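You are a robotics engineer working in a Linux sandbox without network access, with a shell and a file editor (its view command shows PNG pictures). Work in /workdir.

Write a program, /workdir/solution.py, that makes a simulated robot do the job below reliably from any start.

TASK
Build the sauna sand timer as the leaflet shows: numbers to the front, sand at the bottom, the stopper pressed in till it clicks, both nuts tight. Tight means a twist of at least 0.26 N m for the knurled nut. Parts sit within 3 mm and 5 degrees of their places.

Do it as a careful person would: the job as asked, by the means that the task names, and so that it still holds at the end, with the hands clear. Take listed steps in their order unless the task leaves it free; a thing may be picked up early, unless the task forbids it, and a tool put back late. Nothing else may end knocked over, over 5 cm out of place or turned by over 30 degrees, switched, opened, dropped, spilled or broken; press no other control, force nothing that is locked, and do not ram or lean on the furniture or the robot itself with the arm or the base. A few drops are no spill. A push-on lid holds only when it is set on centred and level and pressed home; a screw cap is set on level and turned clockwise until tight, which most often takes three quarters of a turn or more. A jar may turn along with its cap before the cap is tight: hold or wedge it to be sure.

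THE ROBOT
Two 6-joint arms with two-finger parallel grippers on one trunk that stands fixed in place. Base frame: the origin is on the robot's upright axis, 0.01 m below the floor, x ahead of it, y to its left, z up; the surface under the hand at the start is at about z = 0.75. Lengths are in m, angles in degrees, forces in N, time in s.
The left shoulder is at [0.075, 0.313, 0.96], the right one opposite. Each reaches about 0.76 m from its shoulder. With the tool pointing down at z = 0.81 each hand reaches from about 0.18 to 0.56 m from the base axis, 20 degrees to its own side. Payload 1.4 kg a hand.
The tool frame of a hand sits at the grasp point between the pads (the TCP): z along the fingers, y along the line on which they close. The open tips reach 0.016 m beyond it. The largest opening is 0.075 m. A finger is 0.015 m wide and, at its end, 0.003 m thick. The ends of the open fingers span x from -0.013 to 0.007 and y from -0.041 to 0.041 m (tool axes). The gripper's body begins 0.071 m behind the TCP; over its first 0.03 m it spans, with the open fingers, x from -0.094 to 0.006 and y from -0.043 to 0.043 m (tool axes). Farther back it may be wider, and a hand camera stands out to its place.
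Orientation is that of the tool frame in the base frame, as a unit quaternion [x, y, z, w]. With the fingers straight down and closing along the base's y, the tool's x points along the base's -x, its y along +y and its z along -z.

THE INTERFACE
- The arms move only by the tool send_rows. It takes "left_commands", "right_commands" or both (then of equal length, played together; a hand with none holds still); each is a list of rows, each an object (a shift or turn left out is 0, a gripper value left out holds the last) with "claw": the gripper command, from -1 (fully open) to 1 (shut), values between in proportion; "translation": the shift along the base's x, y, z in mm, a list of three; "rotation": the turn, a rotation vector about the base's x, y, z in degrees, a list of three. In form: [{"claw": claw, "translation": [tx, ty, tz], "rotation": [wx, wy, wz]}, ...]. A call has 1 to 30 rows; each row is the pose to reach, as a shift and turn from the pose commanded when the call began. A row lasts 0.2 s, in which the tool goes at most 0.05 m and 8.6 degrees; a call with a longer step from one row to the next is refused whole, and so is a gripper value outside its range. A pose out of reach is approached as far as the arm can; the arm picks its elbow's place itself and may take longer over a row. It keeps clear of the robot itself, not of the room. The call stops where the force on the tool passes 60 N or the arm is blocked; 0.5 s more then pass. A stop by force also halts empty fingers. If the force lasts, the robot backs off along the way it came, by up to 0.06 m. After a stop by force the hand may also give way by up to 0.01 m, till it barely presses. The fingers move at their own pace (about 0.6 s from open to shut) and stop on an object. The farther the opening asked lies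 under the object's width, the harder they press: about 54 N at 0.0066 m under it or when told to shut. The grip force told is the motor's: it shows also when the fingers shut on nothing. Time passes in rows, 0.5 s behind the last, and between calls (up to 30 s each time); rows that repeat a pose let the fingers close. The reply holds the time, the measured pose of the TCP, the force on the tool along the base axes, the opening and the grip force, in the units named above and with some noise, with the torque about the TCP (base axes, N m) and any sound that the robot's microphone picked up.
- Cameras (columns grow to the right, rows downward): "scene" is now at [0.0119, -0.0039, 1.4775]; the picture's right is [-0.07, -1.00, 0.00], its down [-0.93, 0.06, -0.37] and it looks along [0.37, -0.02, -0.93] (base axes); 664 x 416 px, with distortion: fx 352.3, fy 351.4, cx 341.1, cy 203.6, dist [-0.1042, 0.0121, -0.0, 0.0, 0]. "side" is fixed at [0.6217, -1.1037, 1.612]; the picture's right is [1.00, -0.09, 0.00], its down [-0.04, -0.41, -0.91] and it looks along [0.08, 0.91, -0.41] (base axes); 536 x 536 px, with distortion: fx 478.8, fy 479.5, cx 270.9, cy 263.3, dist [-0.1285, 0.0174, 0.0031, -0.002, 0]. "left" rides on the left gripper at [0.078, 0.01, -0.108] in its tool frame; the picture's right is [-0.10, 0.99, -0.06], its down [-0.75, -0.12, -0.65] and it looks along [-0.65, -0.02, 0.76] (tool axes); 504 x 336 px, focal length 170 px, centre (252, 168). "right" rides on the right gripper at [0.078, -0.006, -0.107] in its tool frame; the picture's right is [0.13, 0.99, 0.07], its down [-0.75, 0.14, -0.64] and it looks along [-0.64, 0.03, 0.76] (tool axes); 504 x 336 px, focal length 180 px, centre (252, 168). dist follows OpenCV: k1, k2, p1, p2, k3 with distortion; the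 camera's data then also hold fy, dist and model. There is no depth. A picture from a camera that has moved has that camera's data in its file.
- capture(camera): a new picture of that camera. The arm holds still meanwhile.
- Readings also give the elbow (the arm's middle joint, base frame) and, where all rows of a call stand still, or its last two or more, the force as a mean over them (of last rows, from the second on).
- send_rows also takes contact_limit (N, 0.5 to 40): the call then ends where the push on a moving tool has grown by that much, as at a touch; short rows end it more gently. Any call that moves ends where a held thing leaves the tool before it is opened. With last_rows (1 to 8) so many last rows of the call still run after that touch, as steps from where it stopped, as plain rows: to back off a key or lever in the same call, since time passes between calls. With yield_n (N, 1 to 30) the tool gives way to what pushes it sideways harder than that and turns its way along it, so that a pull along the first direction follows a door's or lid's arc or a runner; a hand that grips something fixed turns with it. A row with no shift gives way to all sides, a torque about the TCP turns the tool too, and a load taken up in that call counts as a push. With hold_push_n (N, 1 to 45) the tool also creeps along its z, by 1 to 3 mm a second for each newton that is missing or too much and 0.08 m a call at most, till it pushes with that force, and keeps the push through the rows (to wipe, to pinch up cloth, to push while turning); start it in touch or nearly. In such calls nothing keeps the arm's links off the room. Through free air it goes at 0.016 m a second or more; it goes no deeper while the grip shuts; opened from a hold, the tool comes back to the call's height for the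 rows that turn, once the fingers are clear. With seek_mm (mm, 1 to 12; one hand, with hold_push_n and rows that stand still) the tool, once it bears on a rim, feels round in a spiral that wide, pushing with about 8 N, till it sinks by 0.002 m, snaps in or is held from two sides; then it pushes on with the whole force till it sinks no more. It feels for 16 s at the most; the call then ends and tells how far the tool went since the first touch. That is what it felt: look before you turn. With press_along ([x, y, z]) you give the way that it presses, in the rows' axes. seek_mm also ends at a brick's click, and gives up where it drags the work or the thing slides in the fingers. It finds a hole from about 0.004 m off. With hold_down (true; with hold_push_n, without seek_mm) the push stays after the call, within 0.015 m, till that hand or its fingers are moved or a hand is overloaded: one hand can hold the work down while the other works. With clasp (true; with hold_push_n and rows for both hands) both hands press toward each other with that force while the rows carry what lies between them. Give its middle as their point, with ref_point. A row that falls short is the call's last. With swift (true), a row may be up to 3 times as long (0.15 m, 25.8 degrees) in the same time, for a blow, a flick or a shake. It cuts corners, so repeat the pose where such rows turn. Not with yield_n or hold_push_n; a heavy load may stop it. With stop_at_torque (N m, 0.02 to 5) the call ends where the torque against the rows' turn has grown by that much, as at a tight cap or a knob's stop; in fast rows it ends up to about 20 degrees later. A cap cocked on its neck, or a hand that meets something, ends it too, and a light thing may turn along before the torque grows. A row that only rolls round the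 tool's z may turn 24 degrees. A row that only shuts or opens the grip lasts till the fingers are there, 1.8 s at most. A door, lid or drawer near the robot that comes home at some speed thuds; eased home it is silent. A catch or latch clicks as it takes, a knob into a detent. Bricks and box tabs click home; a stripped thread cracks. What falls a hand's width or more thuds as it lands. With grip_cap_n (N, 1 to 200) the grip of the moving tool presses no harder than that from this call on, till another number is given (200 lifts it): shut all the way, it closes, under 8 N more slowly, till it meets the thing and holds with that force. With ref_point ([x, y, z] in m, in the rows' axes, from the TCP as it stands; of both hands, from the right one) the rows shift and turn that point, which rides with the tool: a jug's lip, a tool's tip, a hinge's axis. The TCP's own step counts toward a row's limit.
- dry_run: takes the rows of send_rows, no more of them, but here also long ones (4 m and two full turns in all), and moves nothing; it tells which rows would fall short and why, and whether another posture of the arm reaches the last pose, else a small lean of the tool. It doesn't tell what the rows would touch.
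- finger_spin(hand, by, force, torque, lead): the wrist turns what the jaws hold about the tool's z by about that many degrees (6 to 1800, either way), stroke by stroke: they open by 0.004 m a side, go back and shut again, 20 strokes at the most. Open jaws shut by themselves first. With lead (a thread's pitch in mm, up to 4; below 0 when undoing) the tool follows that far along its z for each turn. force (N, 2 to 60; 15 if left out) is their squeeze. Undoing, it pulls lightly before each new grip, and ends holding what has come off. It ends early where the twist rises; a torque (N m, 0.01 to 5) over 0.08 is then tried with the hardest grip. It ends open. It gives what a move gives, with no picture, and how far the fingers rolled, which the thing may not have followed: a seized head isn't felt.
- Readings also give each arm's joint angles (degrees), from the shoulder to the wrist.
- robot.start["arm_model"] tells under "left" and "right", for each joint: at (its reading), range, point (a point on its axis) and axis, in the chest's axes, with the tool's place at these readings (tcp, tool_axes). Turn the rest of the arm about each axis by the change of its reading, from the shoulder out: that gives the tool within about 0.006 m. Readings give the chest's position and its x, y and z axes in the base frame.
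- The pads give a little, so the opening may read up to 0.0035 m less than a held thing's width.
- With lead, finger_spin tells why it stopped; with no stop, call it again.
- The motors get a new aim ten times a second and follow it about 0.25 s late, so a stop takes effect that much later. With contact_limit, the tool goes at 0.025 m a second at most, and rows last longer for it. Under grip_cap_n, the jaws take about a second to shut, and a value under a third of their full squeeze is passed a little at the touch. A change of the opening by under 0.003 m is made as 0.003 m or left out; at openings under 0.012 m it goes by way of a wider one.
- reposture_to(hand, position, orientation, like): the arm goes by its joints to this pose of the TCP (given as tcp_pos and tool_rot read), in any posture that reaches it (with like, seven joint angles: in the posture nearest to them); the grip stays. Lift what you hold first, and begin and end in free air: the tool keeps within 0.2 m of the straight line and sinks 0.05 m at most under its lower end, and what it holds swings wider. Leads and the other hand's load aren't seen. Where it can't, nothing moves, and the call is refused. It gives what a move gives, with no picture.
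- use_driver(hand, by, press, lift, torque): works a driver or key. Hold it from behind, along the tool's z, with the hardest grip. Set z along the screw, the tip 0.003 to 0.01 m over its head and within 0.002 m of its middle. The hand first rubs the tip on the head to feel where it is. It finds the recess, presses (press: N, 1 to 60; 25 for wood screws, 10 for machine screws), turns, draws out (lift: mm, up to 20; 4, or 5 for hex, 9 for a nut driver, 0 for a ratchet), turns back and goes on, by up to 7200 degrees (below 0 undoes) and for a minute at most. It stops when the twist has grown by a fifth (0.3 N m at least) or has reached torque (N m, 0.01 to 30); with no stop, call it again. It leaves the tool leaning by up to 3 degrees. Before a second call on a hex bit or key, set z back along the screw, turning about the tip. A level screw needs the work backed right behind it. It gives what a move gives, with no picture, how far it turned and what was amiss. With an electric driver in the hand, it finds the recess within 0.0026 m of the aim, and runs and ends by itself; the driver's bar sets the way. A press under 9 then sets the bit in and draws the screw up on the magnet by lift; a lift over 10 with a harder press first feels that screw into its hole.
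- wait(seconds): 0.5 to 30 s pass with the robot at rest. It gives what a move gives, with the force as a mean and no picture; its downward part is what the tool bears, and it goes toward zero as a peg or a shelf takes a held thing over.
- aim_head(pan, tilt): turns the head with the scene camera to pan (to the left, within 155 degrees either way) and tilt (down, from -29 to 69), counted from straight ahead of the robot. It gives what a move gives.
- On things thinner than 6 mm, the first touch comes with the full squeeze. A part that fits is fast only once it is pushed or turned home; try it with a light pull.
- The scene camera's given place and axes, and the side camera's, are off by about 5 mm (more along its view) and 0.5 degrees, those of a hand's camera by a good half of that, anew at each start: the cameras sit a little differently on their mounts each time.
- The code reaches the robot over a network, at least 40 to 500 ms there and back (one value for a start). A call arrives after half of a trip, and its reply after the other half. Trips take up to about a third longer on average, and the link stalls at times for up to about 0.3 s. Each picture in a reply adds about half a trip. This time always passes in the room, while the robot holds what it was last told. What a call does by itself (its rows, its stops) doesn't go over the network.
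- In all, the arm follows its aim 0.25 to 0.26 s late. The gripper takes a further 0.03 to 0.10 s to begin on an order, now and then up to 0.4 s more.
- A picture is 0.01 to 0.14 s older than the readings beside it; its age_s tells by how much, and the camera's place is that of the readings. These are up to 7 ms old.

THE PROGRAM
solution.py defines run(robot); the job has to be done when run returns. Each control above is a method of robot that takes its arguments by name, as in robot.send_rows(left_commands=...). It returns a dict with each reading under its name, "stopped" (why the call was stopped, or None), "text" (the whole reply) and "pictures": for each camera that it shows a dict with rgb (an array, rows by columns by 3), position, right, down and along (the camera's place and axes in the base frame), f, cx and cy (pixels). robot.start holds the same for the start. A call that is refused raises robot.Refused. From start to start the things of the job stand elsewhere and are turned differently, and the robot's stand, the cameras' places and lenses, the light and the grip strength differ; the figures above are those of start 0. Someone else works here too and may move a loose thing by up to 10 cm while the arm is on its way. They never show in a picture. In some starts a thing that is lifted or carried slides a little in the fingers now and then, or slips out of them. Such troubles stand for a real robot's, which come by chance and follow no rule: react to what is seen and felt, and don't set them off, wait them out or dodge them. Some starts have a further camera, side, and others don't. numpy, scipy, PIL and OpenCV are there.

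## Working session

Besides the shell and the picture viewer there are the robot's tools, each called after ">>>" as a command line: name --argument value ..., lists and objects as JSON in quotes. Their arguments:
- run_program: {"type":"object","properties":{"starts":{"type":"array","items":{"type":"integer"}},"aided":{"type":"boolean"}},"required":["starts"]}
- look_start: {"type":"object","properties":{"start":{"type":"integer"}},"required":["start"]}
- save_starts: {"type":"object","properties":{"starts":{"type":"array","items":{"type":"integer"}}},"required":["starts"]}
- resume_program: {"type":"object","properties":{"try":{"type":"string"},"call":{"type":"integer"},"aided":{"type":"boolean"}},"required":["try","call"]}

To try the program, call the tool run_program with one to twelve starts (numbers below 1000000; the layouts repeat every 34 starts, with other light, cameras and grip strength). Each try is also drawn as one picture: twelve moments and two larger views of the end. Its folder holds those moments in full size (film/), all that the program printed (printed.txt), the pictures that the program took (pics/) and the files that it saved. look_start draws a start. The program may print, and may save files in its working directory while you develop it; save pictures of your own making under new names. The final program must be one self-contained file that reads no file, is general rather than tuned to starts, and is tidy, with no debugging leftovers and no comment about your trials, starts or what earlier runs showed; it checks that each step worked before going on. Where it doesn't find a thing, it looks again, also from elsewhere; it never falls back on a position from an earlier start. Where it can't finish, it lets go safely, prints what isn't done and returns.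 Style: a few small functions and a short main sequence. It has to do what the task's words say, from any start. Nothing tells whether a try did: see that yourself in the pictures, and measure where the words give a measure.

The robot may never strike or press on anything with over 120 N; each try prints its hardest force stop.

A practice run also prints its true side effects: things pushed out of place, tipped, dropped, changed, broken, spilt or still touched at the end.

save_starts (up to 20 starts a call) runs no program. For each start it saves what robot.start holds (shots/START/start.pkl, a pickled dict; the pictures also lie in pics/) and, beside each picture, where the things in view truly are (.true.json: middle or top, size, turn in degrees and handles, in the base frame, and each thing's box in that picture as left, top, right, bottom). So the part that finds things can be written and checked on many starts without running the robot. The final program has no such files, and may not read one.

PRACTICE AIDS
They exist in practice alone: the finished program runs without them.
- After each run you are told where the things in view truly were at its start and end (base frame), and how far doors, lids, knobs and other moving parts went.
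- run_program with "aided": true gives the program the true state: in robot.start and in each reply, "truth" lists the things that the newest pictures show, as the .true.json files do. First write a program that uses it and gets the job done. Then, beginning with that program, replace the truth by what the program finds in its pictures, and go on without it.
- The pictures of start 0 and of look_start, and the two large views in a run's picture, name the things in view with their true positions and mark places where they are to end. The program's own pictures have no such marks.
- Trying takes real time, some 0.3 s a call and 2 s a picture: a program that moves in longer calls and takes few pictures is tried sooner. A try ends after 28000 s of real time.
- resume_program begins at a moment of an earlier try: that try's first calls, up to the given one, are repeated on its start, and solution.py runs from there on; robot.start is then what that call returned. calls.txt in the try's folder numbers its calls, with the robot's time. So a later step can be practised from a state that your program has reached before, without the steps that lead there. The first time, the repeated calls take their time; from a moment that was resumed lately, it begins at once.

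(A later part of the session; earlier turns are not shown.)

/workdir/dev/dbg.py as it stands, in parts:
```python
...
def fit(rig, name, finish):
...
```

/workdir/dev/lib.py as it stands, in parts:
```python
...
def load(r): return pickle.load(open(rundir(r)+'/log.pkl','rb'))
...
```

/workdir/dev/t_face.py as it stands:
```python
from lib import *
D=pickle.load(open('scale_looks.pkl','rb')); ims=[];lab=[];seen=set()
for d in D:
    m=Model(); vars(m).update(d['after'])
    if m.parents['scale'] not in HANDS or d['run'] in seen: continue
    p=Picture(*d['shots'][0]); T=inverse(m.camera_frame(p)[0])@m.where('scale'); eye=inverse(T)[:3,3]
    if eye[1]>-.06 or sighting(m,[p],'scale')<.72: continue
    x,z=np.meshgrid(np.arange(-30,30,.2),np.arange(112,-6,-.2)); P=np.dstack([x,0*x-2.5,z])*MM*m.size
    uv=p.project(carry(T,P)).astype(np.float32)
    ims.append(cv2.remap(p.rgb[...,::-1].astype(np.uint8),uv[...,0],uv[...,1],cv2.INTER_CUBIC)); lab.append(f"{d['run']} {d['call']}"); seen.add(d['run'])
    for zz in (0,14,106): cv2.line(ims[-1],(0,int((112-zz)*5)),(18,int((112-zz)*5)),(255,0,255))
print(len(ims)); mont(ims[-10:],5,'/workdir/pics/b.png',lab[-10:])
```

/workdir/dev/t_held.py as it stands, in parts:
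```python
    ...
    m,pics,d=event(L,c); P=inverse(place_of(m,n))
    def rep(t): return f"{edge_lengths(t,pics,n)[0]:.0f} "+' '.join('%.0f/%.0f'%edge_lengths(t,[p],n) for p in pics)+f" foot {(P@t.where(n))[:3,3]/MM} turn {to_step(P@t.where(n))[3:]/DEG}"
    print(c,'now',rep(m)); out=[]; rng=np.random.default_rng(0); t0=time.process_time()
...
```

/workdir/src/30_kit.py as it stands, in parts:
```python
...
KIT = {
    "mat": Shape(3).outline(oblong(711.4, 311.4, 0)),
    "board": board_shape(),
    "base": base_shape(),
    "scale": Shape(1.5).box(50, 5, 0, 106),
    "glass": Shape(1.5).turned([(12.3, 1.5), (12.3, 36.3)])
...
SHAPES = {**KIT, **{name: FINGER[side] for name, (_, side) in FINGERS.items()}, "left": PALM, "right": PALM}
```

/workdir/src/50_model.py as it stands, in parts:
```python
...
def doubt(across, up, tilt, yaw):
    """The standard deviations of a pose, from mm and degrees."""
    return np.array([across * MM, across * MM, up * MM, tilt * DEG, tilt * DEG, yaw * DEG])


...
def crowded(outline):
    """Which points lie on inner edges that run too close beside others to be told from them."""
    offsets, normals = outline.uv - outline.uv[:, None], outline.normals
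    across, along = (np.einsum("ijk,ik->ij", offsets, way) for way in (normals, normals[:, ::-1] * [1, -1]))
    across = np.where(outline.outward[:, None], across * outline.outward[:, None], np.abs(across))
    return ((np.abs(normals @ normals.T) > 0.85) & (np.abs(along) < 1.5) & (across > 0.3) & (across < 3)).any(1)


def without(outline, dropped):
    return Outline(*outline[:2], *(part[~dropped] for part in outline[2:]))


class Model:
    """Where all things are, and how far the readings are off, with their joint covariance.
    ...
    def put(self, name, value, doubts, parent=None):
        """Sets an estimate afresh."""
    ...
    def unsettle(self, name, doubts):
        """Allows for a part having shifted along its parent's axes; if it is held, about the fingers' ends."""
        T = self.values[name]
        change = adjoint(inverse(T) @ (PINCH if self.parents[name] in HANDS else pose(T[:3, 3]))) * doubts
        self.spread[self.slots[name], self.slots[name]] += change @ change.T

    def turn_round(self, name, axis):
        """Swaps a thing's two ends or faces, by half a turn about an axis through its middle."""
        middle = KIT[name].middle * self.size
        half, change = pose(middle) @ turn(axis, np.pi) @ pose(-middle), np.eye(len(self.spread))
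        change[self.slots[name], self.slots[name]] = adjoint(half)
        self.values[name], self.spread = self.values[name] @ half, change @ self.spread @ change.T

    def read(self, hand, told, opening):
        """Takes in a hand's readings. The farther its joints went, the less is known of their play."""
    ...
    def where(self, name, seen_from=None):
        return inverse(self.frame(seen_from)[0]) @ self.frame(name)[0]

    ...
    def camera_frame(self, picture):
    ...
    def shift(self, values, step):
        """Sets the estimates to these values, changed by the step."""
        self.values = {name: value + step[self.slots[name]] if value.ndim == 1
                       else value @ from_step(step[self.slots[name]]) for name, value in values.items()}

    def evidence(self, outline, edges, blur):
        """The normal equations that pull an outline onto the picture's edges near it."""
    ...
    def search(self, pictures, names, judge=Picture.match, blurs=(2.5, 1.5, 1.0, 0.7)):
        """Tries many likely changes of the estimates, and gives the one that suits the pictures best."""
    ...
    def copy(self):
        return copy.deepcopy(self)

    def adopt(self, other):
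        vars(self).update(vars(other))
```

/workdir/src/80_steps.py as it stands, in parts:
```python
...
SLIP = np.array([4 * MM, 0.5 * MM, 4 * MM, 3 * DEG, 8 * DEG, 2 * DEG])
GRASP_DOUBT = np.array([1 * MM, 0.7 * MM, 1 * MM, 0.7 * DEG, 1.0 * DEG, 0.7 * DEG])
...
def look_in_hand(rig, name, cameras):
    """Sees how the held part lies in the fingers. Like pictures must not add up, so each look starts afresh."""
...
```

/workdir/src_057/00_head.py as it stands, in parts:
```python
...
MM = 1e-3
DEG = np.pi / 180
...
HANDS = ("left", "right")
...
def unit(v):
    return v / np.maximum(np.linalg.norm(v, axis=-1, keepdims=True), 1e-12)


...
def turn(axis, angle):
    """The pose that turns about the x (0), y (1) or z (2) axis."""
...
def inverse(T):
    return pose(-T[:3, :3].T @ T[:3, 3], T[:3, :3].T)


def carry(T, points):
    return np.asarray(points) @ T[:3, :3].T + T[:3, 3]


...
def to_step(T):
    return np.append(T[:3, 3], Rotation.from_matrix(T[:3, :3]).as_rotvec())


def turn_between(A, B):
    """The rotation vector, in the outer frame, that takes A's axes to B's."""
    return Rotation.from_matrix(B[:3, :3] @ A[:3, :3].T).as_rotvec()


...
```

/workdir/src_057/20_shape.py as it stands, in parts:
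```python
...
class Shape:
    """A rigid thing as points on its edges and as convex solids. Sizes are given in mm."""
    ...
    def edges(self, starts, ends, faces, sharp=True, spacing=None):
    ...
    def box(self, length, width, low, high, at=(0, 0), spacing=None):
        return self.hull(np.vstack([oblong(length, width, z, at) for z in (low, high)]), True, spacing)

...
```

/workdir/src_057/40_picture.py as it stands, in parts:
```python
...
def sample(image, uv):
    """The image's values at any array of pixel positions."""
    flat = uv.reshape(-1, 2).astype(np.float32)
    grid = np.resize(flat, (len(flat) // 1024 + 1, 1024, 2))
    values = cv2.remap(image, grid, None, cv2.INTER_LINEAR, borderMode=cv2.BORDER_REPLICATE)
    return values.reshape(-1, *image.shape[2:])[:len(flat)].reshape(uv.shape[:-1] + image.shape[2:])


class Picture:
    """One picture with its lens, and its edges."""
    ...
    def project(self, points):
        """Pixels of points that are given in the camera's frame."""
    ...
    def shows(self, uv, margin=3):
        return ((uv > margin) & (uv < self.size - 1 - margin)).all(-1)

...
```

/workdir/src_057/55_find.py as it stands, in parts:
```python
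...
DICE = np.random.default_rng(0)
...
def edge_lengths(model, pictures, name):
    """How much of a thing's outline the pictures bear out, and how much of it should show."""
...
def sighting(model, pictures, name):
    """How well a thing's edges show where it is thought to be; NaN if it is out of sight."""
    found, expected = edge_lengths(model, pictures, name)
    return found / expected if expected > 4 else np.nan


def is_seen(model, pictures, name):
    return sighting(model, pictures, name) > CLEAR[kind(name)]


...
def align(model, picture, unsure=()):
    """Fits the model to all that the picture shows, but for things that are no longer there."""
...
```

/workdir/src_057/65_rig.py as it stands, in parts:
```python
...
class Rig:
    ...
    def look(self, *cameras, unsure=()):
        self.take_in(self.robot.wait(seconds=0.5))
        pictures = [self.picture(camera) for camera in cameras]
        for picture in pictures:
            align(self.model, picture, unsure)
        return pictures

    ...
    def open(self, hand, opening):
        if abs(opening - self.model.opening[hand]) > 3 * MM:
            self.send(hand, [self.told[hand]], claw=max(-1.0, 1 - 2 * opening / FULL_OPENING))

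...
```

View /workdir/pics/b.png

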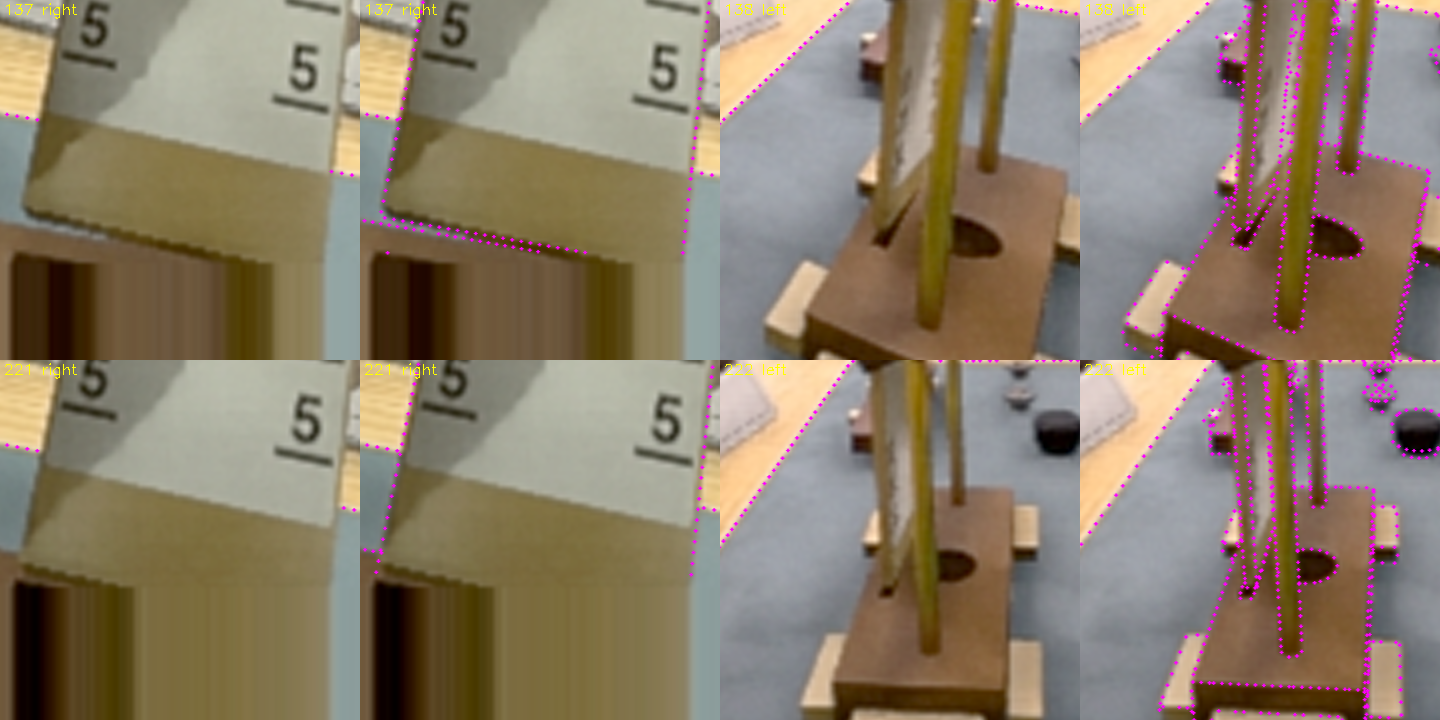

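```bash
cd /workdir/dev; export OMP_NUM_THREADS=1 OPENBLAS_NUM_THREADS=1; rm ../runs/058_*/log.pkl; python mk_scale.py | tr ';' '\n' | tail -1; python t_face.py
```

```text
 Counter({('take scale', False, True): 146, ('prod_scale ', False, True): 139, ('set_down scale', True, True): 121, ('read_scale ', False, True): 83, ('set_down scale', False, True): 73, ('take scale', True, True): 72, ('insert scale', True, True): 62, ('mount scale', False, True): 60, ('search_for scale', False, True): 57, ('straighten scale', False, True): 41, ('insert scale', False, True): 16})
19
```

View /workdir/pics/b.png

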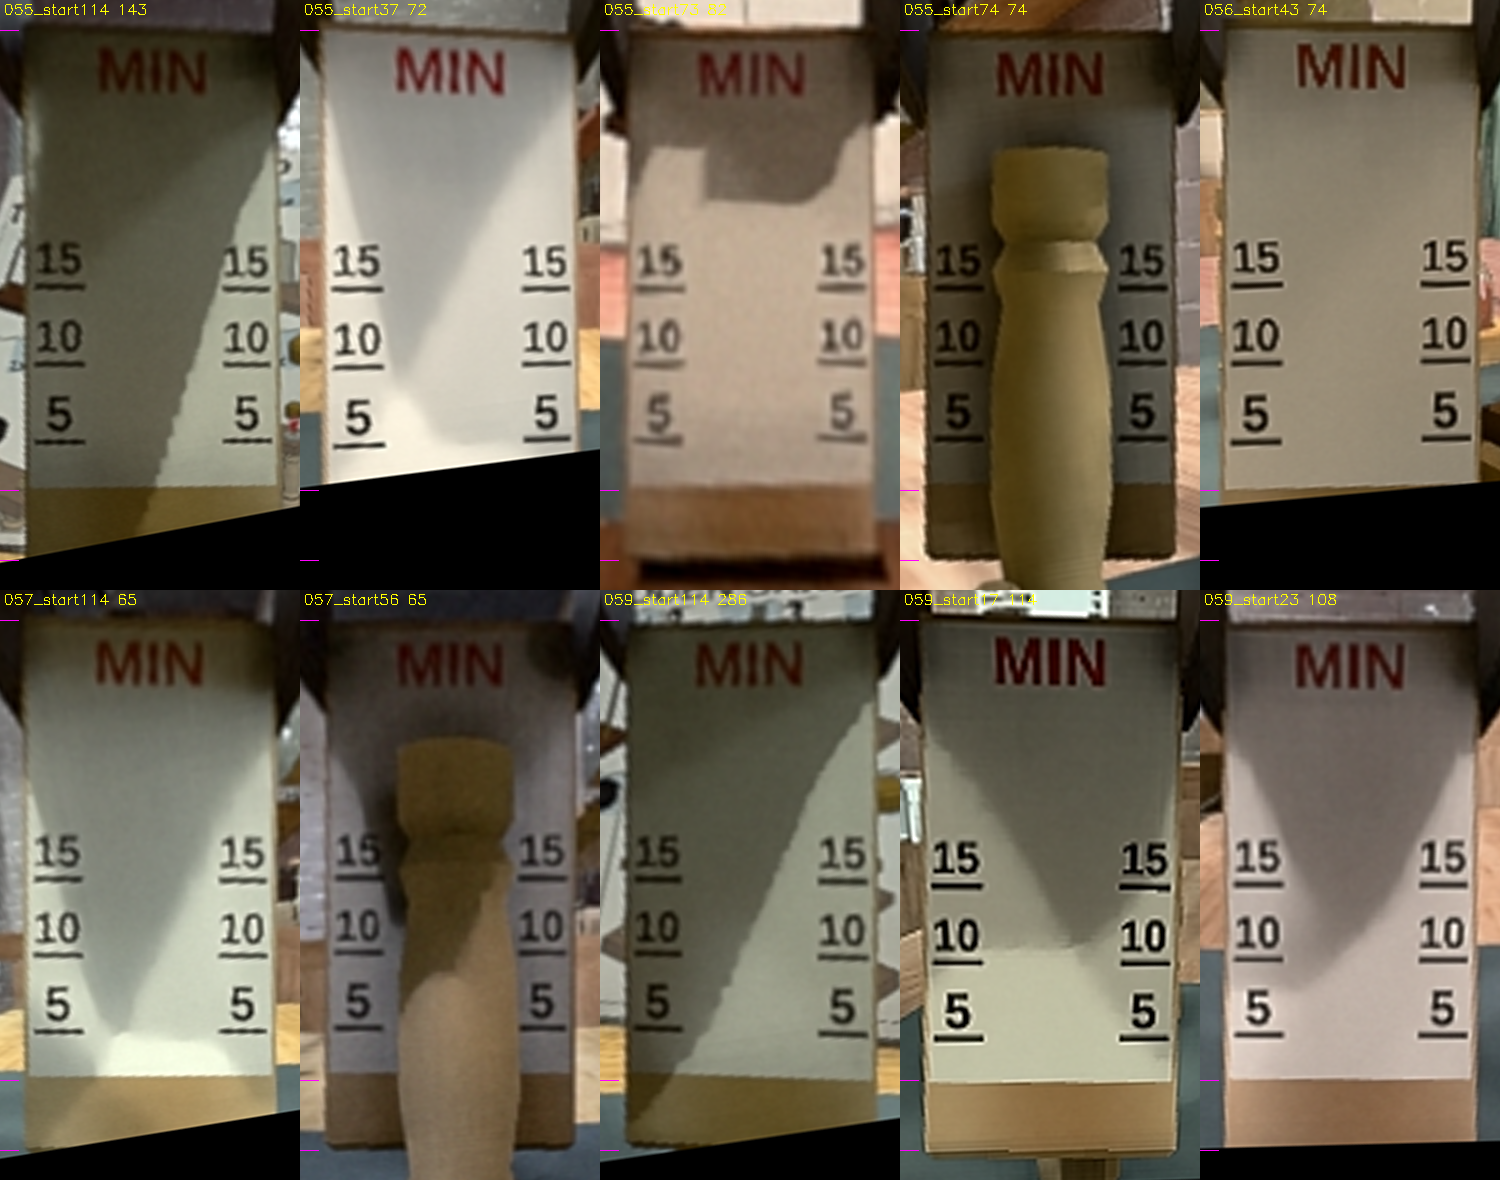

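```bash
cd /workdir/dev; export OMP_NUM_THREADS=1 OPENBLAS_NUM_THREADS=1; sed -n 8,20p ../src/20_shape.py; cat > t_lab.py <<'EOF'
from lib import *
D=pickle.load(open('scale_looks.pkl','rb')); out=[]; faces=[]
for d in D:
    m=Model(); vars(m).update(copy.deepcopy(d['before']))
    pics=[Picture(*s) for s in d['shots']]
    if 'aligned' not in d:
        if any(p.camera+' lens' not in m.values for p in pics if p.camera in HANDS): continue
        for p in pics: align(m,p,['scale'])
        d['aligned']={k:v for k,v in vars(m).items() if k!='parts'}
    m=Model(); vars(m).update(d['after'])
    if m.parents['scale'] not in HANDS: continue
    p=pics[0]; T=inverse(m.camera_frame(p)[0])@m.where('scale'); eye=inverse(T)[:3,3]
    if eye[1]>-.06 or sighting(m,[p],'scale')<.7: continue
    zs=np.arange(-4,110,.1); x,z=np.meshgrid([-21,-19,-17,-15,15,17,19,21],zs); uv=p.project(carry(T,np.dstack([x,0*x-2.5,z])*MM*m.size))
    if not p.shows(uv[zs>10]).all(): continue
    t=sample(p.tint,uv).mean(1); g=np.gradient(cv2.GaussianBlur(t,(1,0),0.01,sigmaY=4),axis=0)
    def at(v,lo,hi): k=(zs>lo)&(zs<hi); return zs[k][v[k].argmax()]
    if g[(zs>11)&(zs<18),1].max()<.005: continue
    out.append([at(g[:,1],11,18),at(-t[:,2],21,25.5),at(-t[:,2],37,41),at(-t[:,2],52,56.2)])
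out=np.array(out); print(len(out),np.percentile(out,[10,50,90],axis=0))
pickle.dump(D,open('scale_looks.pkl','wb'))
EOF
time python t_lab.py
```

```text
        self.points, self.runs, self.faces = np.zeros((0, 3)), np.zeros((0, 3)), np.zeros((0, 2, 3))
        self.sharp = np.zeros(0, bool)
        self.solids = []

    def edges(self, starts, ends, faces, sharp=True, spacing=None):
        starts, ends = np.asarray(starts, float), np.asarray(ends, float)
        lengths = np.linalg.norm(ends - starts, axis=1)
        counts = np.maximum(1, np.round(lengths / (spacing or self.spacing))).astype(int)
        edge = np.repeat(np.arange(len(starts)), counts)
        runs = (ends - starts)[edge] / counts[edge, None]
        steps = np.concatenate([np.arange(n) + 0.5 for n in counts])
        self.points = np.vstack([self.points, (starts[edge] + runs * steps[:, None]) * MM])
        self.runs = np.vstack([self.runs, runs * MM])
47 [[13.9  23.   38.32 53.42]
 [15.   24.3  39.3  54.3 ]
 [15.54 24.7  39.74 54.9 ]]
real	2m42.121s
user	2m39.617s
sys	0m4.644s
```

```bash
cd /workdir/dev; export OMP_NUM_THREADS=1 OPENBLAS_NUM_THREADS=1; cat > t_chain.py <<'EOF'
# t_chain.py [patch.py ...] : replays the looks at the held scale; yaw error against the truth
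from lib import *
import lib
lib.say=lambda *a:0
for f in sys.argv[1:]:
    exec(open(f).read() if f.endswith('.py') else f,vars(lib))
D=pickle.load(open('scale_looks.pkl','rb'))
def yerr(m,t): T=m.where('scale'); return (np.arctan2(T[1,0],T[0,0])/DEG-t['yaw']+90)%180-90
def perr(m,t): return m.where('scale')[:3,:3].T@(carry(m.where('scale'),lib.KIT['scale'].middle*m.size)-t['centre'])/MM
class R: pass
rows=[]; grasp=None; line=''; t0=time.process_time()
use=[d for d in D if 'aligned' in d and d['aligned']['parents']['scale'] in HANDS]
chains=[]
for d in use:
    if d['tag']=='take scale': chains.append([])
    chains[-1].append(d)
for ch in chains:
    if not os.environ.get('ALL') and not any(d['tag']=='insert scale' for d in ch): continue
    grasp=ch[0]['rig']['grasp']; line=f"{ch[0]['run']} {ch[0]['call']} w{1000*ch[0]['aligned']['opening'][ch[0]['aligned']['parents']['scale']]:.0f}:"
    for i,d in enumerate(ch[:7]):
        rig=R(); rig.model=m=Model(); vars(m).update(copy.deepcopy(d['aligned'])); pics=[Picture(*s) for s in d['shots']]
        if i==0: line+=f" ({yerr(m,d['truth']):.0f})"
        else: m.values['scale']=value
        rig.look=lambda *a,**k: pics; rig.grasp=grasp; rig.holds_firmly=True
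        lib.look_in_hand(rig,'scale',[]); grasp,value=rig.grasp,m.values['scale']
        e=yerr(m,d['truth']); rows.append((d['tag'][0],e,*perr(m,d['truth']),sighting(m,pics,'scale'))); line+=f" {d['tag'][0]}{e:.0f}"
    if max(abs(r[1]) for r in rows[-len(ch[:7]):])>2.5: print(line,flush=True)
for k in 'tsi':
    a=np.array([r[1:] for r in rows if r[0]==k])
    if len(a): print(k,len(a),'yaw rms %.2f'%np.sqrt((a[:,0]**2).mean()),'>2:',(abs(a[:,0])>2).sum(),'>3:',(abs(a[:,0])>3).sum(),'pos',a[:,1:4].mean(0).round(1),a[:,1:4].std(0).round(1),'sight',np.percentile(a[:,4],[0,10,50]).round(2))
print('cpu per look',(time.process_time()-t0)/len(rows))
EOF
cat > v_lab.py <<'EOF'
KIT['scale']=SHAPES['scale']=Shape(1.5).box(50,5,0,106).edges([(-24,-2.5,14.8)],[(24,-2.5,14.8)],[(0,-1,0)]*2)
EOF
(python t_chain.py > /tmp/a.txt 2>&1 & python t_chain.py v_lab.py > /tmp/b.txt 2>&1; wait); cat /tmp/a.txt; echo; cat /tmp/b.txt
```

```text
045_start47 37 w4: (0) t-10 i0 i-1 i0
046_start49 62 w4: (0) t-1 i9 i8
048_start80 69 w48: (-3) t-3 i0 i0
Traceback (most recent call last):
  File "/workdir/dev/t_chain.py", line 25, in <module>
    lib.look_in_hand(rig,'scale',[]); grasp,value=rig.grasp,m.values['scale']
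    ~~~~~~~~~~~~~~~~^^^^^^^^^^^^^^^^
  File "/workdir/src/80_steps.py", line 108, in look_in_hand
    raise Trouble(f"the {name} has slipped out")
lib.Trouble: the scale has slipped out

045_start47 37 w4: (0) t-13 i0 i-0 i-1
046_start49 62 w4: (0) t-1 i1 i7
048_start80 69 w48: (-3) t-4 i1 i1
Traceback (most recent call last):
  File "/workdir/dev/t_chain.py", line 25, in <module>
    lib.look_in_hand(rig,'scale',[]); grasp,value=rig.grasp,m.values['scale']
    ~~~~~~~~~~~~~~~~^^^^^^^^^^^^^^^^
  File "/workdir/src/80_steps.py", line 108, in look_in_hand
    raise Trouble(f"the {name} has slipped out")
lib.Trouble: the scale has slipped out
```

```bash
cd /workdir/dev; export OMP_NUM_THREADS=1 OPENBLAS_NUM_THREADS=1; sed -i "s/^use=\[d for d in D if 'aligned' in d and d\['aligned'\]\['parents'\]\['scale'\] in HANDS\]/use=[d for d in D if 'aligned' in d and d['aligned']['opening'].get(d['aligned']['parents']['scale'],0)>EMPTY]/" t_chain.py
cat > v_a.py <<'EOF'
N,LAM,PRI,TH,WIDE,GY=40,0.0,0,None,(3,1,3,1,1,1),0
def merit(model,pictures,name):
    f,e=edge_lengths(model,pictures,name); return f-LAM*e
def refit(model, pictures, name, doubts):
    loose, trials = model.copy(), []
    loose.unsettle(name, doubts)
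    found = loose.search(pictures, [name]); edge=model.opening[model.parents[name]]>.02
    for count in range(N if edge else 1):
        trial, step = loose.copy(), found * (count % 2 == 0)
        step[model.slots[name]] += DICE.normal(size=6) * (0, 3 * MM, 0, 1.5 * DEG, 0, 4 * DEG) * (count > 1)
        trial.fit(pictures, [name], step=step)
        turned = np.linalg.norm(turn_between(model.values[name], trial.values[name])); yaw=to_step(inverse(model.values[name])@trial.values[name])[5]
        trial.cost=turned / (5 * DEG)+PRI*(yaw/(3*DEG))**2
        trials.append((merit(trial, pictures, name) - trial.cost, trial))
    return max(trials, key=score_of)[1]
def follow_shift(model, pictures, name, doubts):
    trial = refit(model, pictures, name, doubts)
    before, after = (merit(m, pictures, name) for m in (model, trial))
    shifted = (after-trial.cost>before+TH if TH is not None else after > (1.05 if N>1 else 1.15) * before + 1) and is_seen(trial, pictures, name)
    if shifted: model.adopt(trial)
    return shifted
def look_in_hand(rig, name, cameras):
    model, hand = rig.model, rig.model.parents[name]
    pictures = rig.look(*cameras, unsure=[name])
    step = np.zeros(len(model.spread))
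    step[model.slots[name]] = to_step(inverse(rig.grasp) @ model.values[name])
    model.put(name, rig.grasp, doubt(0,0,0,GY*(model.opening[hand]>.02)), hand)
    model.unsettle(name, GRASP_DOUBT)
    model.fit(pictures, [name], step=step)
    if any([follow_shift(model, pictures, name, doubts) for doubts in (SLIP, SLIP*WIDE)]):
        rig.grasp = model.values[name]
EOF
r() { echo "== $*"; python t_chain.py "$@" 2>&1; }
( (r v_a.py "N=1"; r v_lab.py v_a.py "N=1";  r v_lab.py v_a.py "N=1;GY=3"; r v_lab.py v_a.py "N=20;GY=3;LAM=.4;PRI=.5;TH=3") > /tmp/a.txt & (r v_lab.py v_a.py "N=20;LAM=.4;PRI=.5;TH=3";  r v_lab.py v_a.py "N=20")  > /tmp/b.txt; wait); cat /tmp/a.txt /tmp/b.txt
```

```text
== v_a.py N=1
048_start80 69 w48: (-3) t-3 i0 i0
055_start114 69 w48: (-5) t-5 i-5 i-6 i-7 i-4 i-5 i-6
055_start37 72 w46: (-4) t-9 i-9 i-9 i-8 i-9 i-8 i-9
t 19 yaw rms 2.61 >2: 4 >3: 2 pos [0.3 1.4 1.1] [6.4 4.1 2. ] sight [0.49 0.67 0.75]
i 55 yaw rms 3.49 >2: 12 >3: 12 pos [ 0.3 -0.6  0.6] [4.4 5.4 2.5] sight [0.56 0.57 0.68]
cpu per look 0.22622503416216214
== v_lab.py v_a.py N=1
048_start80 69 w48: (-3) t-4 i0 i1
051_start38 71 w46: (1) t0 i3 i1
055_start114 69 w48: (-5) t-5 i-5 i-6 i-7 i-6 i-5 i-6
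055_start37 72 w46: (-4) t-4 i-4 i-4 i-3 i-3 i-3 i-3
t 19 yaw rms 1.90 >2: 4 >3: 3 pos [0.3 1.9 2.3] [6.5 4.3 5. ] sight [0.49 0.64 0.73]
i 55 yaw rms 2.41 >2: 14 >3: 12 pos [ 0.4 -0.4  3.5] [4.7 5.  6.3] sight [0.5  0.54 0.69]
cpu per look 0.22387134702702705
== v_lab.py v_a.py N=1;GY=3
048_start40 72 w46: (0) t-0 i2 i3 i1
048_start80 69 w48: (-3) t-5 i-0 i1
051_start37 100 w46: (-1) t-0 i4 i3
051_start38 71 w46: (1) t-1 i3 i1
055_start37 72 w46: (-4) t-1 i1 i-2 i-4 i-2 i-2 i3
055_start74 74 w46: (-0) t1 i-3 i-2
059_start17 114 w46: (-1) t-3 i-1 i-0 i-0
059_start37 108 w45: (-1) t0 i-1 i-5
t 19 yaw rms 1.61 >2: 4 >3: 1 pos [0.3 1.9 2.3] [6.6 4.2 5. ] sight [0.49 0.63 0.73]
i 55 yaw rms 1.75 >2: 11 >3: 7 pos [ 0.5 -0.5  3.5] [4.8 5.1 6.3] sight [0.43 0.53 0.7 ]
cpu per look 0.2362345798783784
== v_lab.py v_a.py N=20;GY=3;LAM=.4;PRI=.5;TH=3
048_start40 72 w46: (0) t-0 i2 i3 i1
048_start80 69 w48: (-3) t-5 i0 i1
051_start37 100 w46: (-1) t-0 i4 i7
055_start37 72 w46: (-4) t-1 i-1 i-3 i-1 i-1 i-2 i-5
059_start114 108 w48: (-1) t0 i3 i2 i1 i3 i2 i1
059_start17 114 w46: (-1) t-3 i-1 i-2 i1
059_start37 108 w45: (-1) t0 i-1 i-5
t 19 yaw rms 1.63 >2: 4 >3: 1 pos [0.7 2.1 4.4] [ 6.8  4.1 10.6] sight [0.56 0.66 0.74]
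i 55 yaw rms 1.89 >2: 9 >3: 6 pos [ 0.2 -0.7  3.6] [5.1 5.  8.2] sight [0.49 0.6  0.71]
cpu per look 1.5023619571756757
== v_lab.py v_a.py N=20;LAM=.4;PRI=.5;TH=3
048_start80 69 w48: (-3) t-4 i1 i1
055_start114 69 w48: (-5) t-1 i-5 i-5 i-6 i-5 i-4 i0
055_start37 72 w46: (-4) t-5 i-3 i-3 i-3 i-3 i-2 i-1
059_start114 108 w48: (-1) t-0 i0 i1 i1 i3 i2 i-0
t 19 yaw rms 1.73 >2: 3 >3: 2 pos [0.7 2.3 4.3] [ 6.8  4.2 10.6] sight [0.55 0.66 0.74]
i 55 yaw rms 1.98 >2: 10 >3: 7 pos [ 0.1 -0.6  3.4] [5.  4.9 7.7] sight [0.49 0.61 0.7 ]
cpu per look 1.5031820309459458
== v_lab.py v_a.py N=20
048_start80 69 w48: (-3) t-4 i1 i1
055_start37 72 w46: (-4) t-5 i-5 i-4 i-4 i-4 i-1 i-1
059_start114 108 w48: (-1) t-0 i0 i1 i1 i3 i2 i1
t 19 yaw rms 1.70 >2: 3 >3: 2 pos [-0.6  2.3  2.8] [7.3 4.2 5.7] sight [0.55 0.65 0.74]
i 55 yaw rms 1.52 >2: 5 >3: 4 pos [ 0.5 -0.7  3. ] [4.6 4.9 5.5] sight [0.49 0.59 0.7 ]
cpu per look 1.5091050034324325
```

```bash
cd /workdir/dev; export OMP_NUM_THREADS=1 OPENBLAS_NUM_THREADS=1; cat > v_tick.py <<'EOF'
_t=Shape(1.0)
for z in (24.2,39.3,54.4):
    for s in (1,-1): _t.edges([(14.5*s,-2.5,z)],[(22.5*s,-2.5,z)],[(0,-1,0)]*2)
KIT['ticks']=SHAPES['ticks']=_t
_fr=Model.frame
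Model.frame=lambda self,n:_fr(self,'scale' if n=='ticks' else n)
def lines_across(self, uv, normals, reach):
    steps = np.arange(-reach - 1, reach + 1.1, 0.5)
    shade = np.log(sample(self.smooth, uv[:, None] + steps[:, None] * normals[:, None]).mean(2) + 10)
    dark = (shade[:, :-6] + shade[:, 6:]) / 2 - shade[:, 3:-3]
    before, peak, after = dark[:, :-2], dark[:, 1:-1], dark[:, 2:]
    offsets = steps[4:-4] + 0.25 * (after - before) / np.maximum(2 * peak - before - after, 1e-6)
    strengths = peak.clip(0) ** 2 / (peak ** 2 + 0.05 ** 2) * ((peak > before) & (peak >= after))
    return offsets.clip(-2 * reach, 2 * reach), strengths
TW=1
def _fit(self, pictures, names, blurs=(2.0, 1.4, 1.0, 0.8, 0.7), step=None):
        before, count = dict(self.values), len(self.spread)
        step = np.zeros(count) if step is None else step
        self.shift(before, step)
        outlines = [without(o, crowded(o)) for o in self.outlines(pictures, names+['ticks']*('scale' in names))]
        if not outlines: return
        edges = [(lines_across if o.name=='ticks' else Picture.edges_across)(o.picture,o.uv, o.normals, 2.5 * blurs[0] + 1) for o in outlines]
        for blur in np.repeat(blurs, 2):
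            parts = [self.evidence(o, e, blur) for o, e in zip(outlines, edges)]; w=[TW if o.name=='ticks' else 1 for o in outlines]
            stiffness, pull = sum(p[0]*k for p,k in zip(parts,w)), sum(p[1]*k for p,k in zip(parts,w))
            spread = np.linalg.solve(np.eye(count) + self.spread @ stiffness, self.spread)
            step = spread @ (pull + stiffness @ step)
            self.shift(before, step)
        self.spread = (spread + spread.T) / 2
Model.fit=_fit
EOF
cat > t_own.py <<'EOF'
# own camera only, from a start 4 degrees off either way
from lib import *
import lib
for f in sys.argv[1:]: exec(open(f).read() if f.endswith('.py') else f,vars(lib))
D=pickle.load(open('scale_looks.pkl','rb')); out={}
def yerr(m,t): T=m.where('scale'); return (np.arctan2(T[1,0],T[0,0])/DEG-t['yaw']+90)%180-90
for d in D:
    if d['tag']!='insert scale' or d['after']['opening'].get(d['after']['parents']['scale'],0)<.02 or d['run']=='059_start37': continue
    es=[]
    for off in (4,-4):
        m=Model(); vars(m).update(copy.deepcopy(d['after'])); p=[Picture(*d['shots'][0])]; h=m.parents['scale']
        m.put('scale',m.values['scale']@turn(2,(off-yerr(m,d['truth']))*DEG),doubt(0,0,0,6),h); m.unsettle('scale',SLIP*(.5,1,.5,.3,.3,.5))
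        m.fit(p,['scale']); es.append(yerr(m,d['truth']))
    out.setdefault(d['run']+f" p{np.arcsin(-m.where(h)[2,2])/DEG//8*8:.0f}",[]).append(es)
print(' | '.join(k[:3]+k[9:]+' '+' '.join('%.0f/%.0f'%tuple(e) for e in v[:4]) for k,v in out.items()))
a=np.vstack([v[:4] for v in out.values()]); print('rms',np.sqrt((a**2).mean()).round(2),'>2',(abs(a)>2).mean().round(2))
EOF
r() { echo "== $*"; python t_own.py "$@" 2>&1; }
( (r; r v_lab.py; r v_tick.py) > /tmp/a.txt & (r v_tick.py v_lab.py;  r v_tick.py TW=20; r v_tick.py v_lab.py TW=20)  > /tmp/b.txt; wait); cat /tmp/a.txt /tmp/b.txt
```

```text
== 
04546 p8 1/1 1/1 | 04840 p24 1/3 1/-5 1/0 | 04880 p8 0/0 0/1 | 05137 p8 0/0 1/1 | 05138 p8 -0/-0 1/-1 | 05139 p56 0/1 0/1 | 05141 p16 1/1 1/5 | 055114 p8 -0/-0 -0/-0 -1/-1 0/-0 | 05537 p8 0/-8 -0/-9 -8/-9 -8/-9 | 05537 p16 -0/-1 | 05573 p48 -1/-1 -0/0 | 05574 p24 0/0 0/0 | 059114 p24 1/1 1/1 -0/-0 4/0 | 059114 p48 2/2 1/1 2/2 | 059114 p40 -0/-0 | 05917 p8 -0/-0 | 05917 p16 1/0 0/0 | 05923 p16 1/0 1/1
rms 2.61 >2 0.16
== v_lab.py
04546 p8 0/1 1/1 | 04840 p24 0/1 1/1 1/1 | 04880 p8 0/0 0/0 | 05137 p8 -0/0 0/0 | 05138 p8 -0/-1 1/-0 | 05139 p56 0/0 0/0 | 05141 p16 2/2 2/2 | 055114 p8 0/-0 0/0 -0/-0 0/0 | 05537 p8 0/-8 -0/-9 -8/-9 -8/-9 | 05537 p16 -2/-2 | 05573 p48 -1/-1 -0/-0 | 05574 p24 0/-0 2/1 | 059114 p24 0/0 0/0 -0/-1 0/-0 | 059114 p48 0/0 -0/-1 1/-0 | 059114 p40 -0/-1 | 05917 p8 -1/-1 | 05917 p16 0/-0 -0/-0 | 05923 p16 1/0 1/1
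rms 2.42 >2 0.1
== v_tick.py
04546 p8 1/1 1/1 | 04840 p24 1/0 2/1 1/0 | 04880 p8 0/0 0/0 | 05137 p8 -0/-0 0/0 | 05138 p8 -0/-0 2/1 | 05139 p56 0/0 0/0 | 05141 p16 1/1 1/1 | 055114 p8 0/-0 0/-0 -1/-1 -0/-0 | 05537 p8 -0/-0 -1/-1 -6/-6 -1/-6 | 05537 p16 -1/-2 | 05573 p48 -1/-1 -0/-0 | 05574 p24 0/0 0/0 | 059114 p24 1/0 1/0 -1/-1 2/0 | 059114 p48 1/1 0/-2 2/0 | 059114 p40 -0/-0 | 05917 p8 -0/-0 | 05917 p16 1/0 0/0 | 05923 p16 1/0 1/1
rms 1.42 >2 0.05
== v_tick.py v_lab.py
04546 p8 0/1 1/1 | 04840 p24 0/1 2/1 1/0 | 04880 p8 0/0 0/0 | 05137 p8 -1/-1 -2/-3 | 05138 p8 -0/-1 -0/0 | 05139 p56 0/0 0/0 | 05141 p16 2/2 2/2 | 055114 p8 -0/-0 0/0 -0/-1 0/-0 | 05537 p8 -0/-0 -1/-1 -6/-6 -1/-6 | 05537 p16 -2/-2 | 05573 p48 -1/-1 -0/-0 | 05574 p24 0/-0 0/-0 | 059114 p24 0/0 1/0 -0/-0 1/-0 | 059114 p48 0/0 -0/-1 0/-0 | 059114 p40 -0/-1 | 05917 p8 -1/-1 | 05917 p16 0/-1 -0/-0 | 05923 p16 1/0 1/1
rms 1.47 >2 0.07
== v_tick.py TW=20
04546 p8 0/0 0/0 | 04840 p24 1/1 1/1 0/0 | 04880 p8 0/0 0/0 | 05137 p8 -1/-1 -0/-0 | 05138 p8 0/-0 -0/0 | 05139 p56 0/0 0/-0 | 05141 p16 1/1 1/1 | 055114 p8 0/0 0/0 -0/-1 -0/-0 | 05537 p8 -1/-1 -2/-2 -1/-1 -1/-1 | 05537 p16 -2/-2 | 05573 p48 -1/-1 -0/-0 | 05574 p24 0/0 1/0 | 059114 p24 0/-0 0/-0 -0/-1 -0/-0 | 059114 p48 0/0 -1/-1 0/0 | 059114 p40 -1/-1 | 05917 p8 -1/-1 | 05917 p16 0/-0 0/0 | 05923 p16 0/0 1/1
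rms 0.69 >2 0.02
== v_tick.py v_lab.py TW=20
04546 p8 0/0 0/0 | 04840 p24 1/1 1/1 0/0 | 04880 p8 0/0 0/0 | 05137 p8 -1/-1 -0/-0 | 05138 p8 0/-0 0/0 | 05139 p56 0/0 0/-0 | 05141 p16 1/1 1/1 | 055114 p8 0/-0 0/-0 -0/-1 -0/-0 | 05537 p8 -1/-1 -2/-2 -1/-1 -1/-1 | 05537 p16 -2/-2 | 05573 p48 -1/-1 -0/-0 | 05574 p24 0/0 1/0 | 059114 p24 -0/-1 0/-0 -0/-1 -0/-0 | 059114 p48 0/0 -1/-1 0/0 | 059114 p40 -1/-1 | 05917 p8 -1/-1 | 05917 p16 -0/-1 0/-0 | 05923 p16 0/0 1/1
rms 0.71 >2 0.02
```

```bash
cd /workdir/dev; export OMP_NUM_THREADS=1 OPENBLAS_NUM_THREADS=1; sed -n 1,27p ../src/40_picture.py; cat > t_read.py <<'EOF'
from lib import *
import lib
exec(open('v_tick.py').read(),vars(lib))
D=pickle.load(open('scale_looks.pkl','rb')); rows=[]
def dark(p,o,reach):
    steps=np.arange(-reach-1.5,reach+1.6,.5); shade=np.log(sample(p.smooth,o.uv[:,None]+steps[:,None]*o.normals[:,None]).mean(2)+10)
    return np.percentile((np.minimum(shade[:,:-6],shade[:,6:])-shade[:,3:-3]).max(1),30)
for d in D:
    m=Model(); vars(m).update(copy.deepcopy(d['after'])); t=d['truth']; T=m.where('scale')
    if t['tilt']>30 or np.linalg.norm(carry(T,KIT['scale'].middle*m.size)-t['centre'])>.015 or T[2,2]<.8: continue
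    if np.cos(np.arctan2(T[1,0],T[0,0])-t['yaw']*DEG)<0: m.turn_round('scale',2)
    for s in d['shots']:
        p=Picture(*s); eye=(inverse(m.where('scale'))@m.camera_frame(p)[0])[:3,3]-(0,0,.04); front=eye[1]<0; k=m.copy()
        if not is_seen(m,[p],'scale'): continue
        if not front: k.turn_round('scale',2)
        v=[]
        for _ in range(2):
            o=k.outlines([p],['ticks']); v+=[dark(p,o[0],3) if o else np.nan,len(o[0].uv) if o else 0]; k.turn_round('scale',1)
        rows.append((d['tag'][:4]+('S' if p.camera=='scene' else ''),front,np.linalg.norm(eye),abs(unit(eye)[1]),*v,d['run'],d['call']))
pickle.dump(rows,open('/tmp/read.pkl','wb'))
for tag in sorted({r[0] for r in rows}):
  for front in (1,0):
    a=np.array([r[2:8] for r in rows if r[0]==tag and r[1]==front and r[5]>0])
    if len(a): print(tag,front,len(a),'dist',np.percentile(a[:,0],[0,100]).round(2),'cos',a[:,1].min().round(2),'n',np.percentile(a[:,3],[0,50]),'up',np.nanpercentile(a[:,2],[0,10,50,90,100]).round(3),'down',np.nanpercentile(a[:,4],[50,90,100]).round(3))
EOF
python t_read.py 2>&1 | grep -v Warn
```

```text
# ---------------------------------------------------------------- pictures

def sample(image, uv):
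    """The image's values at any array of pixel positions."""
    flat = uv.reshape(-1, 2).astype(np.float32)
    grid = np.resize(flat, (len(flat) // 1024 + 1, 1024, 2))
    values = cv2.remap(image, grid, None, cv2.INTER_LINEAR, borderMode=cv2.BORDER_REPLICATE)
    return values.reshape(-1, *image.shape[2:])[:len(flat)].reshape(uv.shape[:-1] + image.shape[2:])


class Picture:
    """One picture with its lens, and its edges."""

    def __init__(self, camera, shot):
        self.camera = camera
        self.rgb = shot["rgb"].astype(np.float32)
        self.size = np.array(self.rgb.shape[1::-1])
        axes = Rotation.from_matrix(np.column_stack([shot["right"], shot["down"], shot["along"]]))
        self.told_pose = pose(shot["position"], axes.as_matrix())
        self.over_board = None
        self.focal = np.array([shot["f"], shot.get("fy", shot["f"])])
        self.centre = np.array([shot["cx"], shot["cy"]]) - 0.5
        self.distortion = shot.get("dist")
        self.smooth = cv2.GaussianBlur(self.rgb, (0, 0), 0.6)
        self.grains = {0: self.edge_directions()}
        red, green, blue = np.log(self.smooth + 8).transpose(2, 0, 1)
        self.tint = np.dstack([red - green, blue - green, green])
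inse 1 92 dist [0.13 0.35] cos 0.01 n [ 6.  29.5] up [-0.099 -0.041  0.385  0.595  0.934] down [-0.     0.005  0.067]
inse 0 19 dist [0.17 0.26] cos 0.02 n [6. 8.] up [-0.041 -0.033 -0.013  0.028  0.035] down [0.021 0.043 0.079]
mounS 0 28 dist [0.9  0.98] cos 0.48 n [6. 8.] up [-0.036 -0.027 -0.007  0.018  0.031] down [-0.011 -0.002  0.   ]
prod 1 93 dist [0.13 0.22] cos 0.01 n [ 6. 18.] up [0.02  0.11  0.256 0.542 0.624] down [0.005 0.024 0.104]
prod 0 9 dist [0.18 0.22] cos 0.01 n [ 7. 16.] up [-0.022 -0.018 -0.014  0.018  0.02 ] down [-0.002  0.001  0.002]
read 1 13 dist [0.14 0.19] cos 0.86 n [18. 36.] up [0.215 0.309 0.411 0.724 0.742] down [0.001 0.003 0.003]
read 0 36 dist [0.15 0.22] cos 0.66 n [ 9. 32.] up [-0.019 -0.012 -0.004  0.001  0.004] down [0.001 0.003 0.005]
sear 1 2 dist [0.24 0.25] cos 0.17 n [16.  16.5] up [0.002 0.011 0.048 0.085 0.094] down [0.002 0.004 0.004]
sear 0 1 dist [0.32 0.32] cos 0.57 n [14. 14.] up [0.019 0.019 0.019 0.019 0.019] down [0.002 0.002 0.002]
set_ 1 44 dist [0.12 0.35] cos 0.62 n [13. 26.] up [-0.005  0.031  0.182  0.479  0.621] down [0.001 0.003 0.006]
set_ 0 102 dist [0.16 0.25] cos 0.31 n [11. 24.] up [-0.022 -0.006  0.002  0.006  0.015] down [0.002 0.005 0.012]
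set_S 1 32 dist [0.8  0.86] cos 0.17 n [6. 8.] up [-0.146 -0.093 -0.034  0.039  0.151] down [-0.035  0.02   0.143]
set_S 0 2 dist [0.85 0.85] cos 0.38 n [8.  8.5] up [-0.043 -0.043 -0.042 -0.041 -0.041] down [-0.025 -0.016 -0.014]
stra 1 25 dist [0.14 0.22] cos 0.04 n [6. 9.] up [-0.016 -0.006  0.141  0.313  0.359] down [0.01  0.02  0.029]
stra 0 7 dist [0.17 0.22] cos 0.01 n [6. 8.] up [-0.019 -0.017  0.005  0.019  0.022] down [-0.004 -0.001 -0.001]
take 1 63 dist [0.13 0.21] cos 0.52 n [ 6. 32.] up [0.06  0.16  0.469 0.809 0.996] down [-0.001  0.004  0.013]
take 0 89 dist [0.16 0.22] cos 0.01 n [17. 24.] up [-0.014 -0.007  0.001  0.008  0.294] down [0.001 0.006 0.25 ]
```

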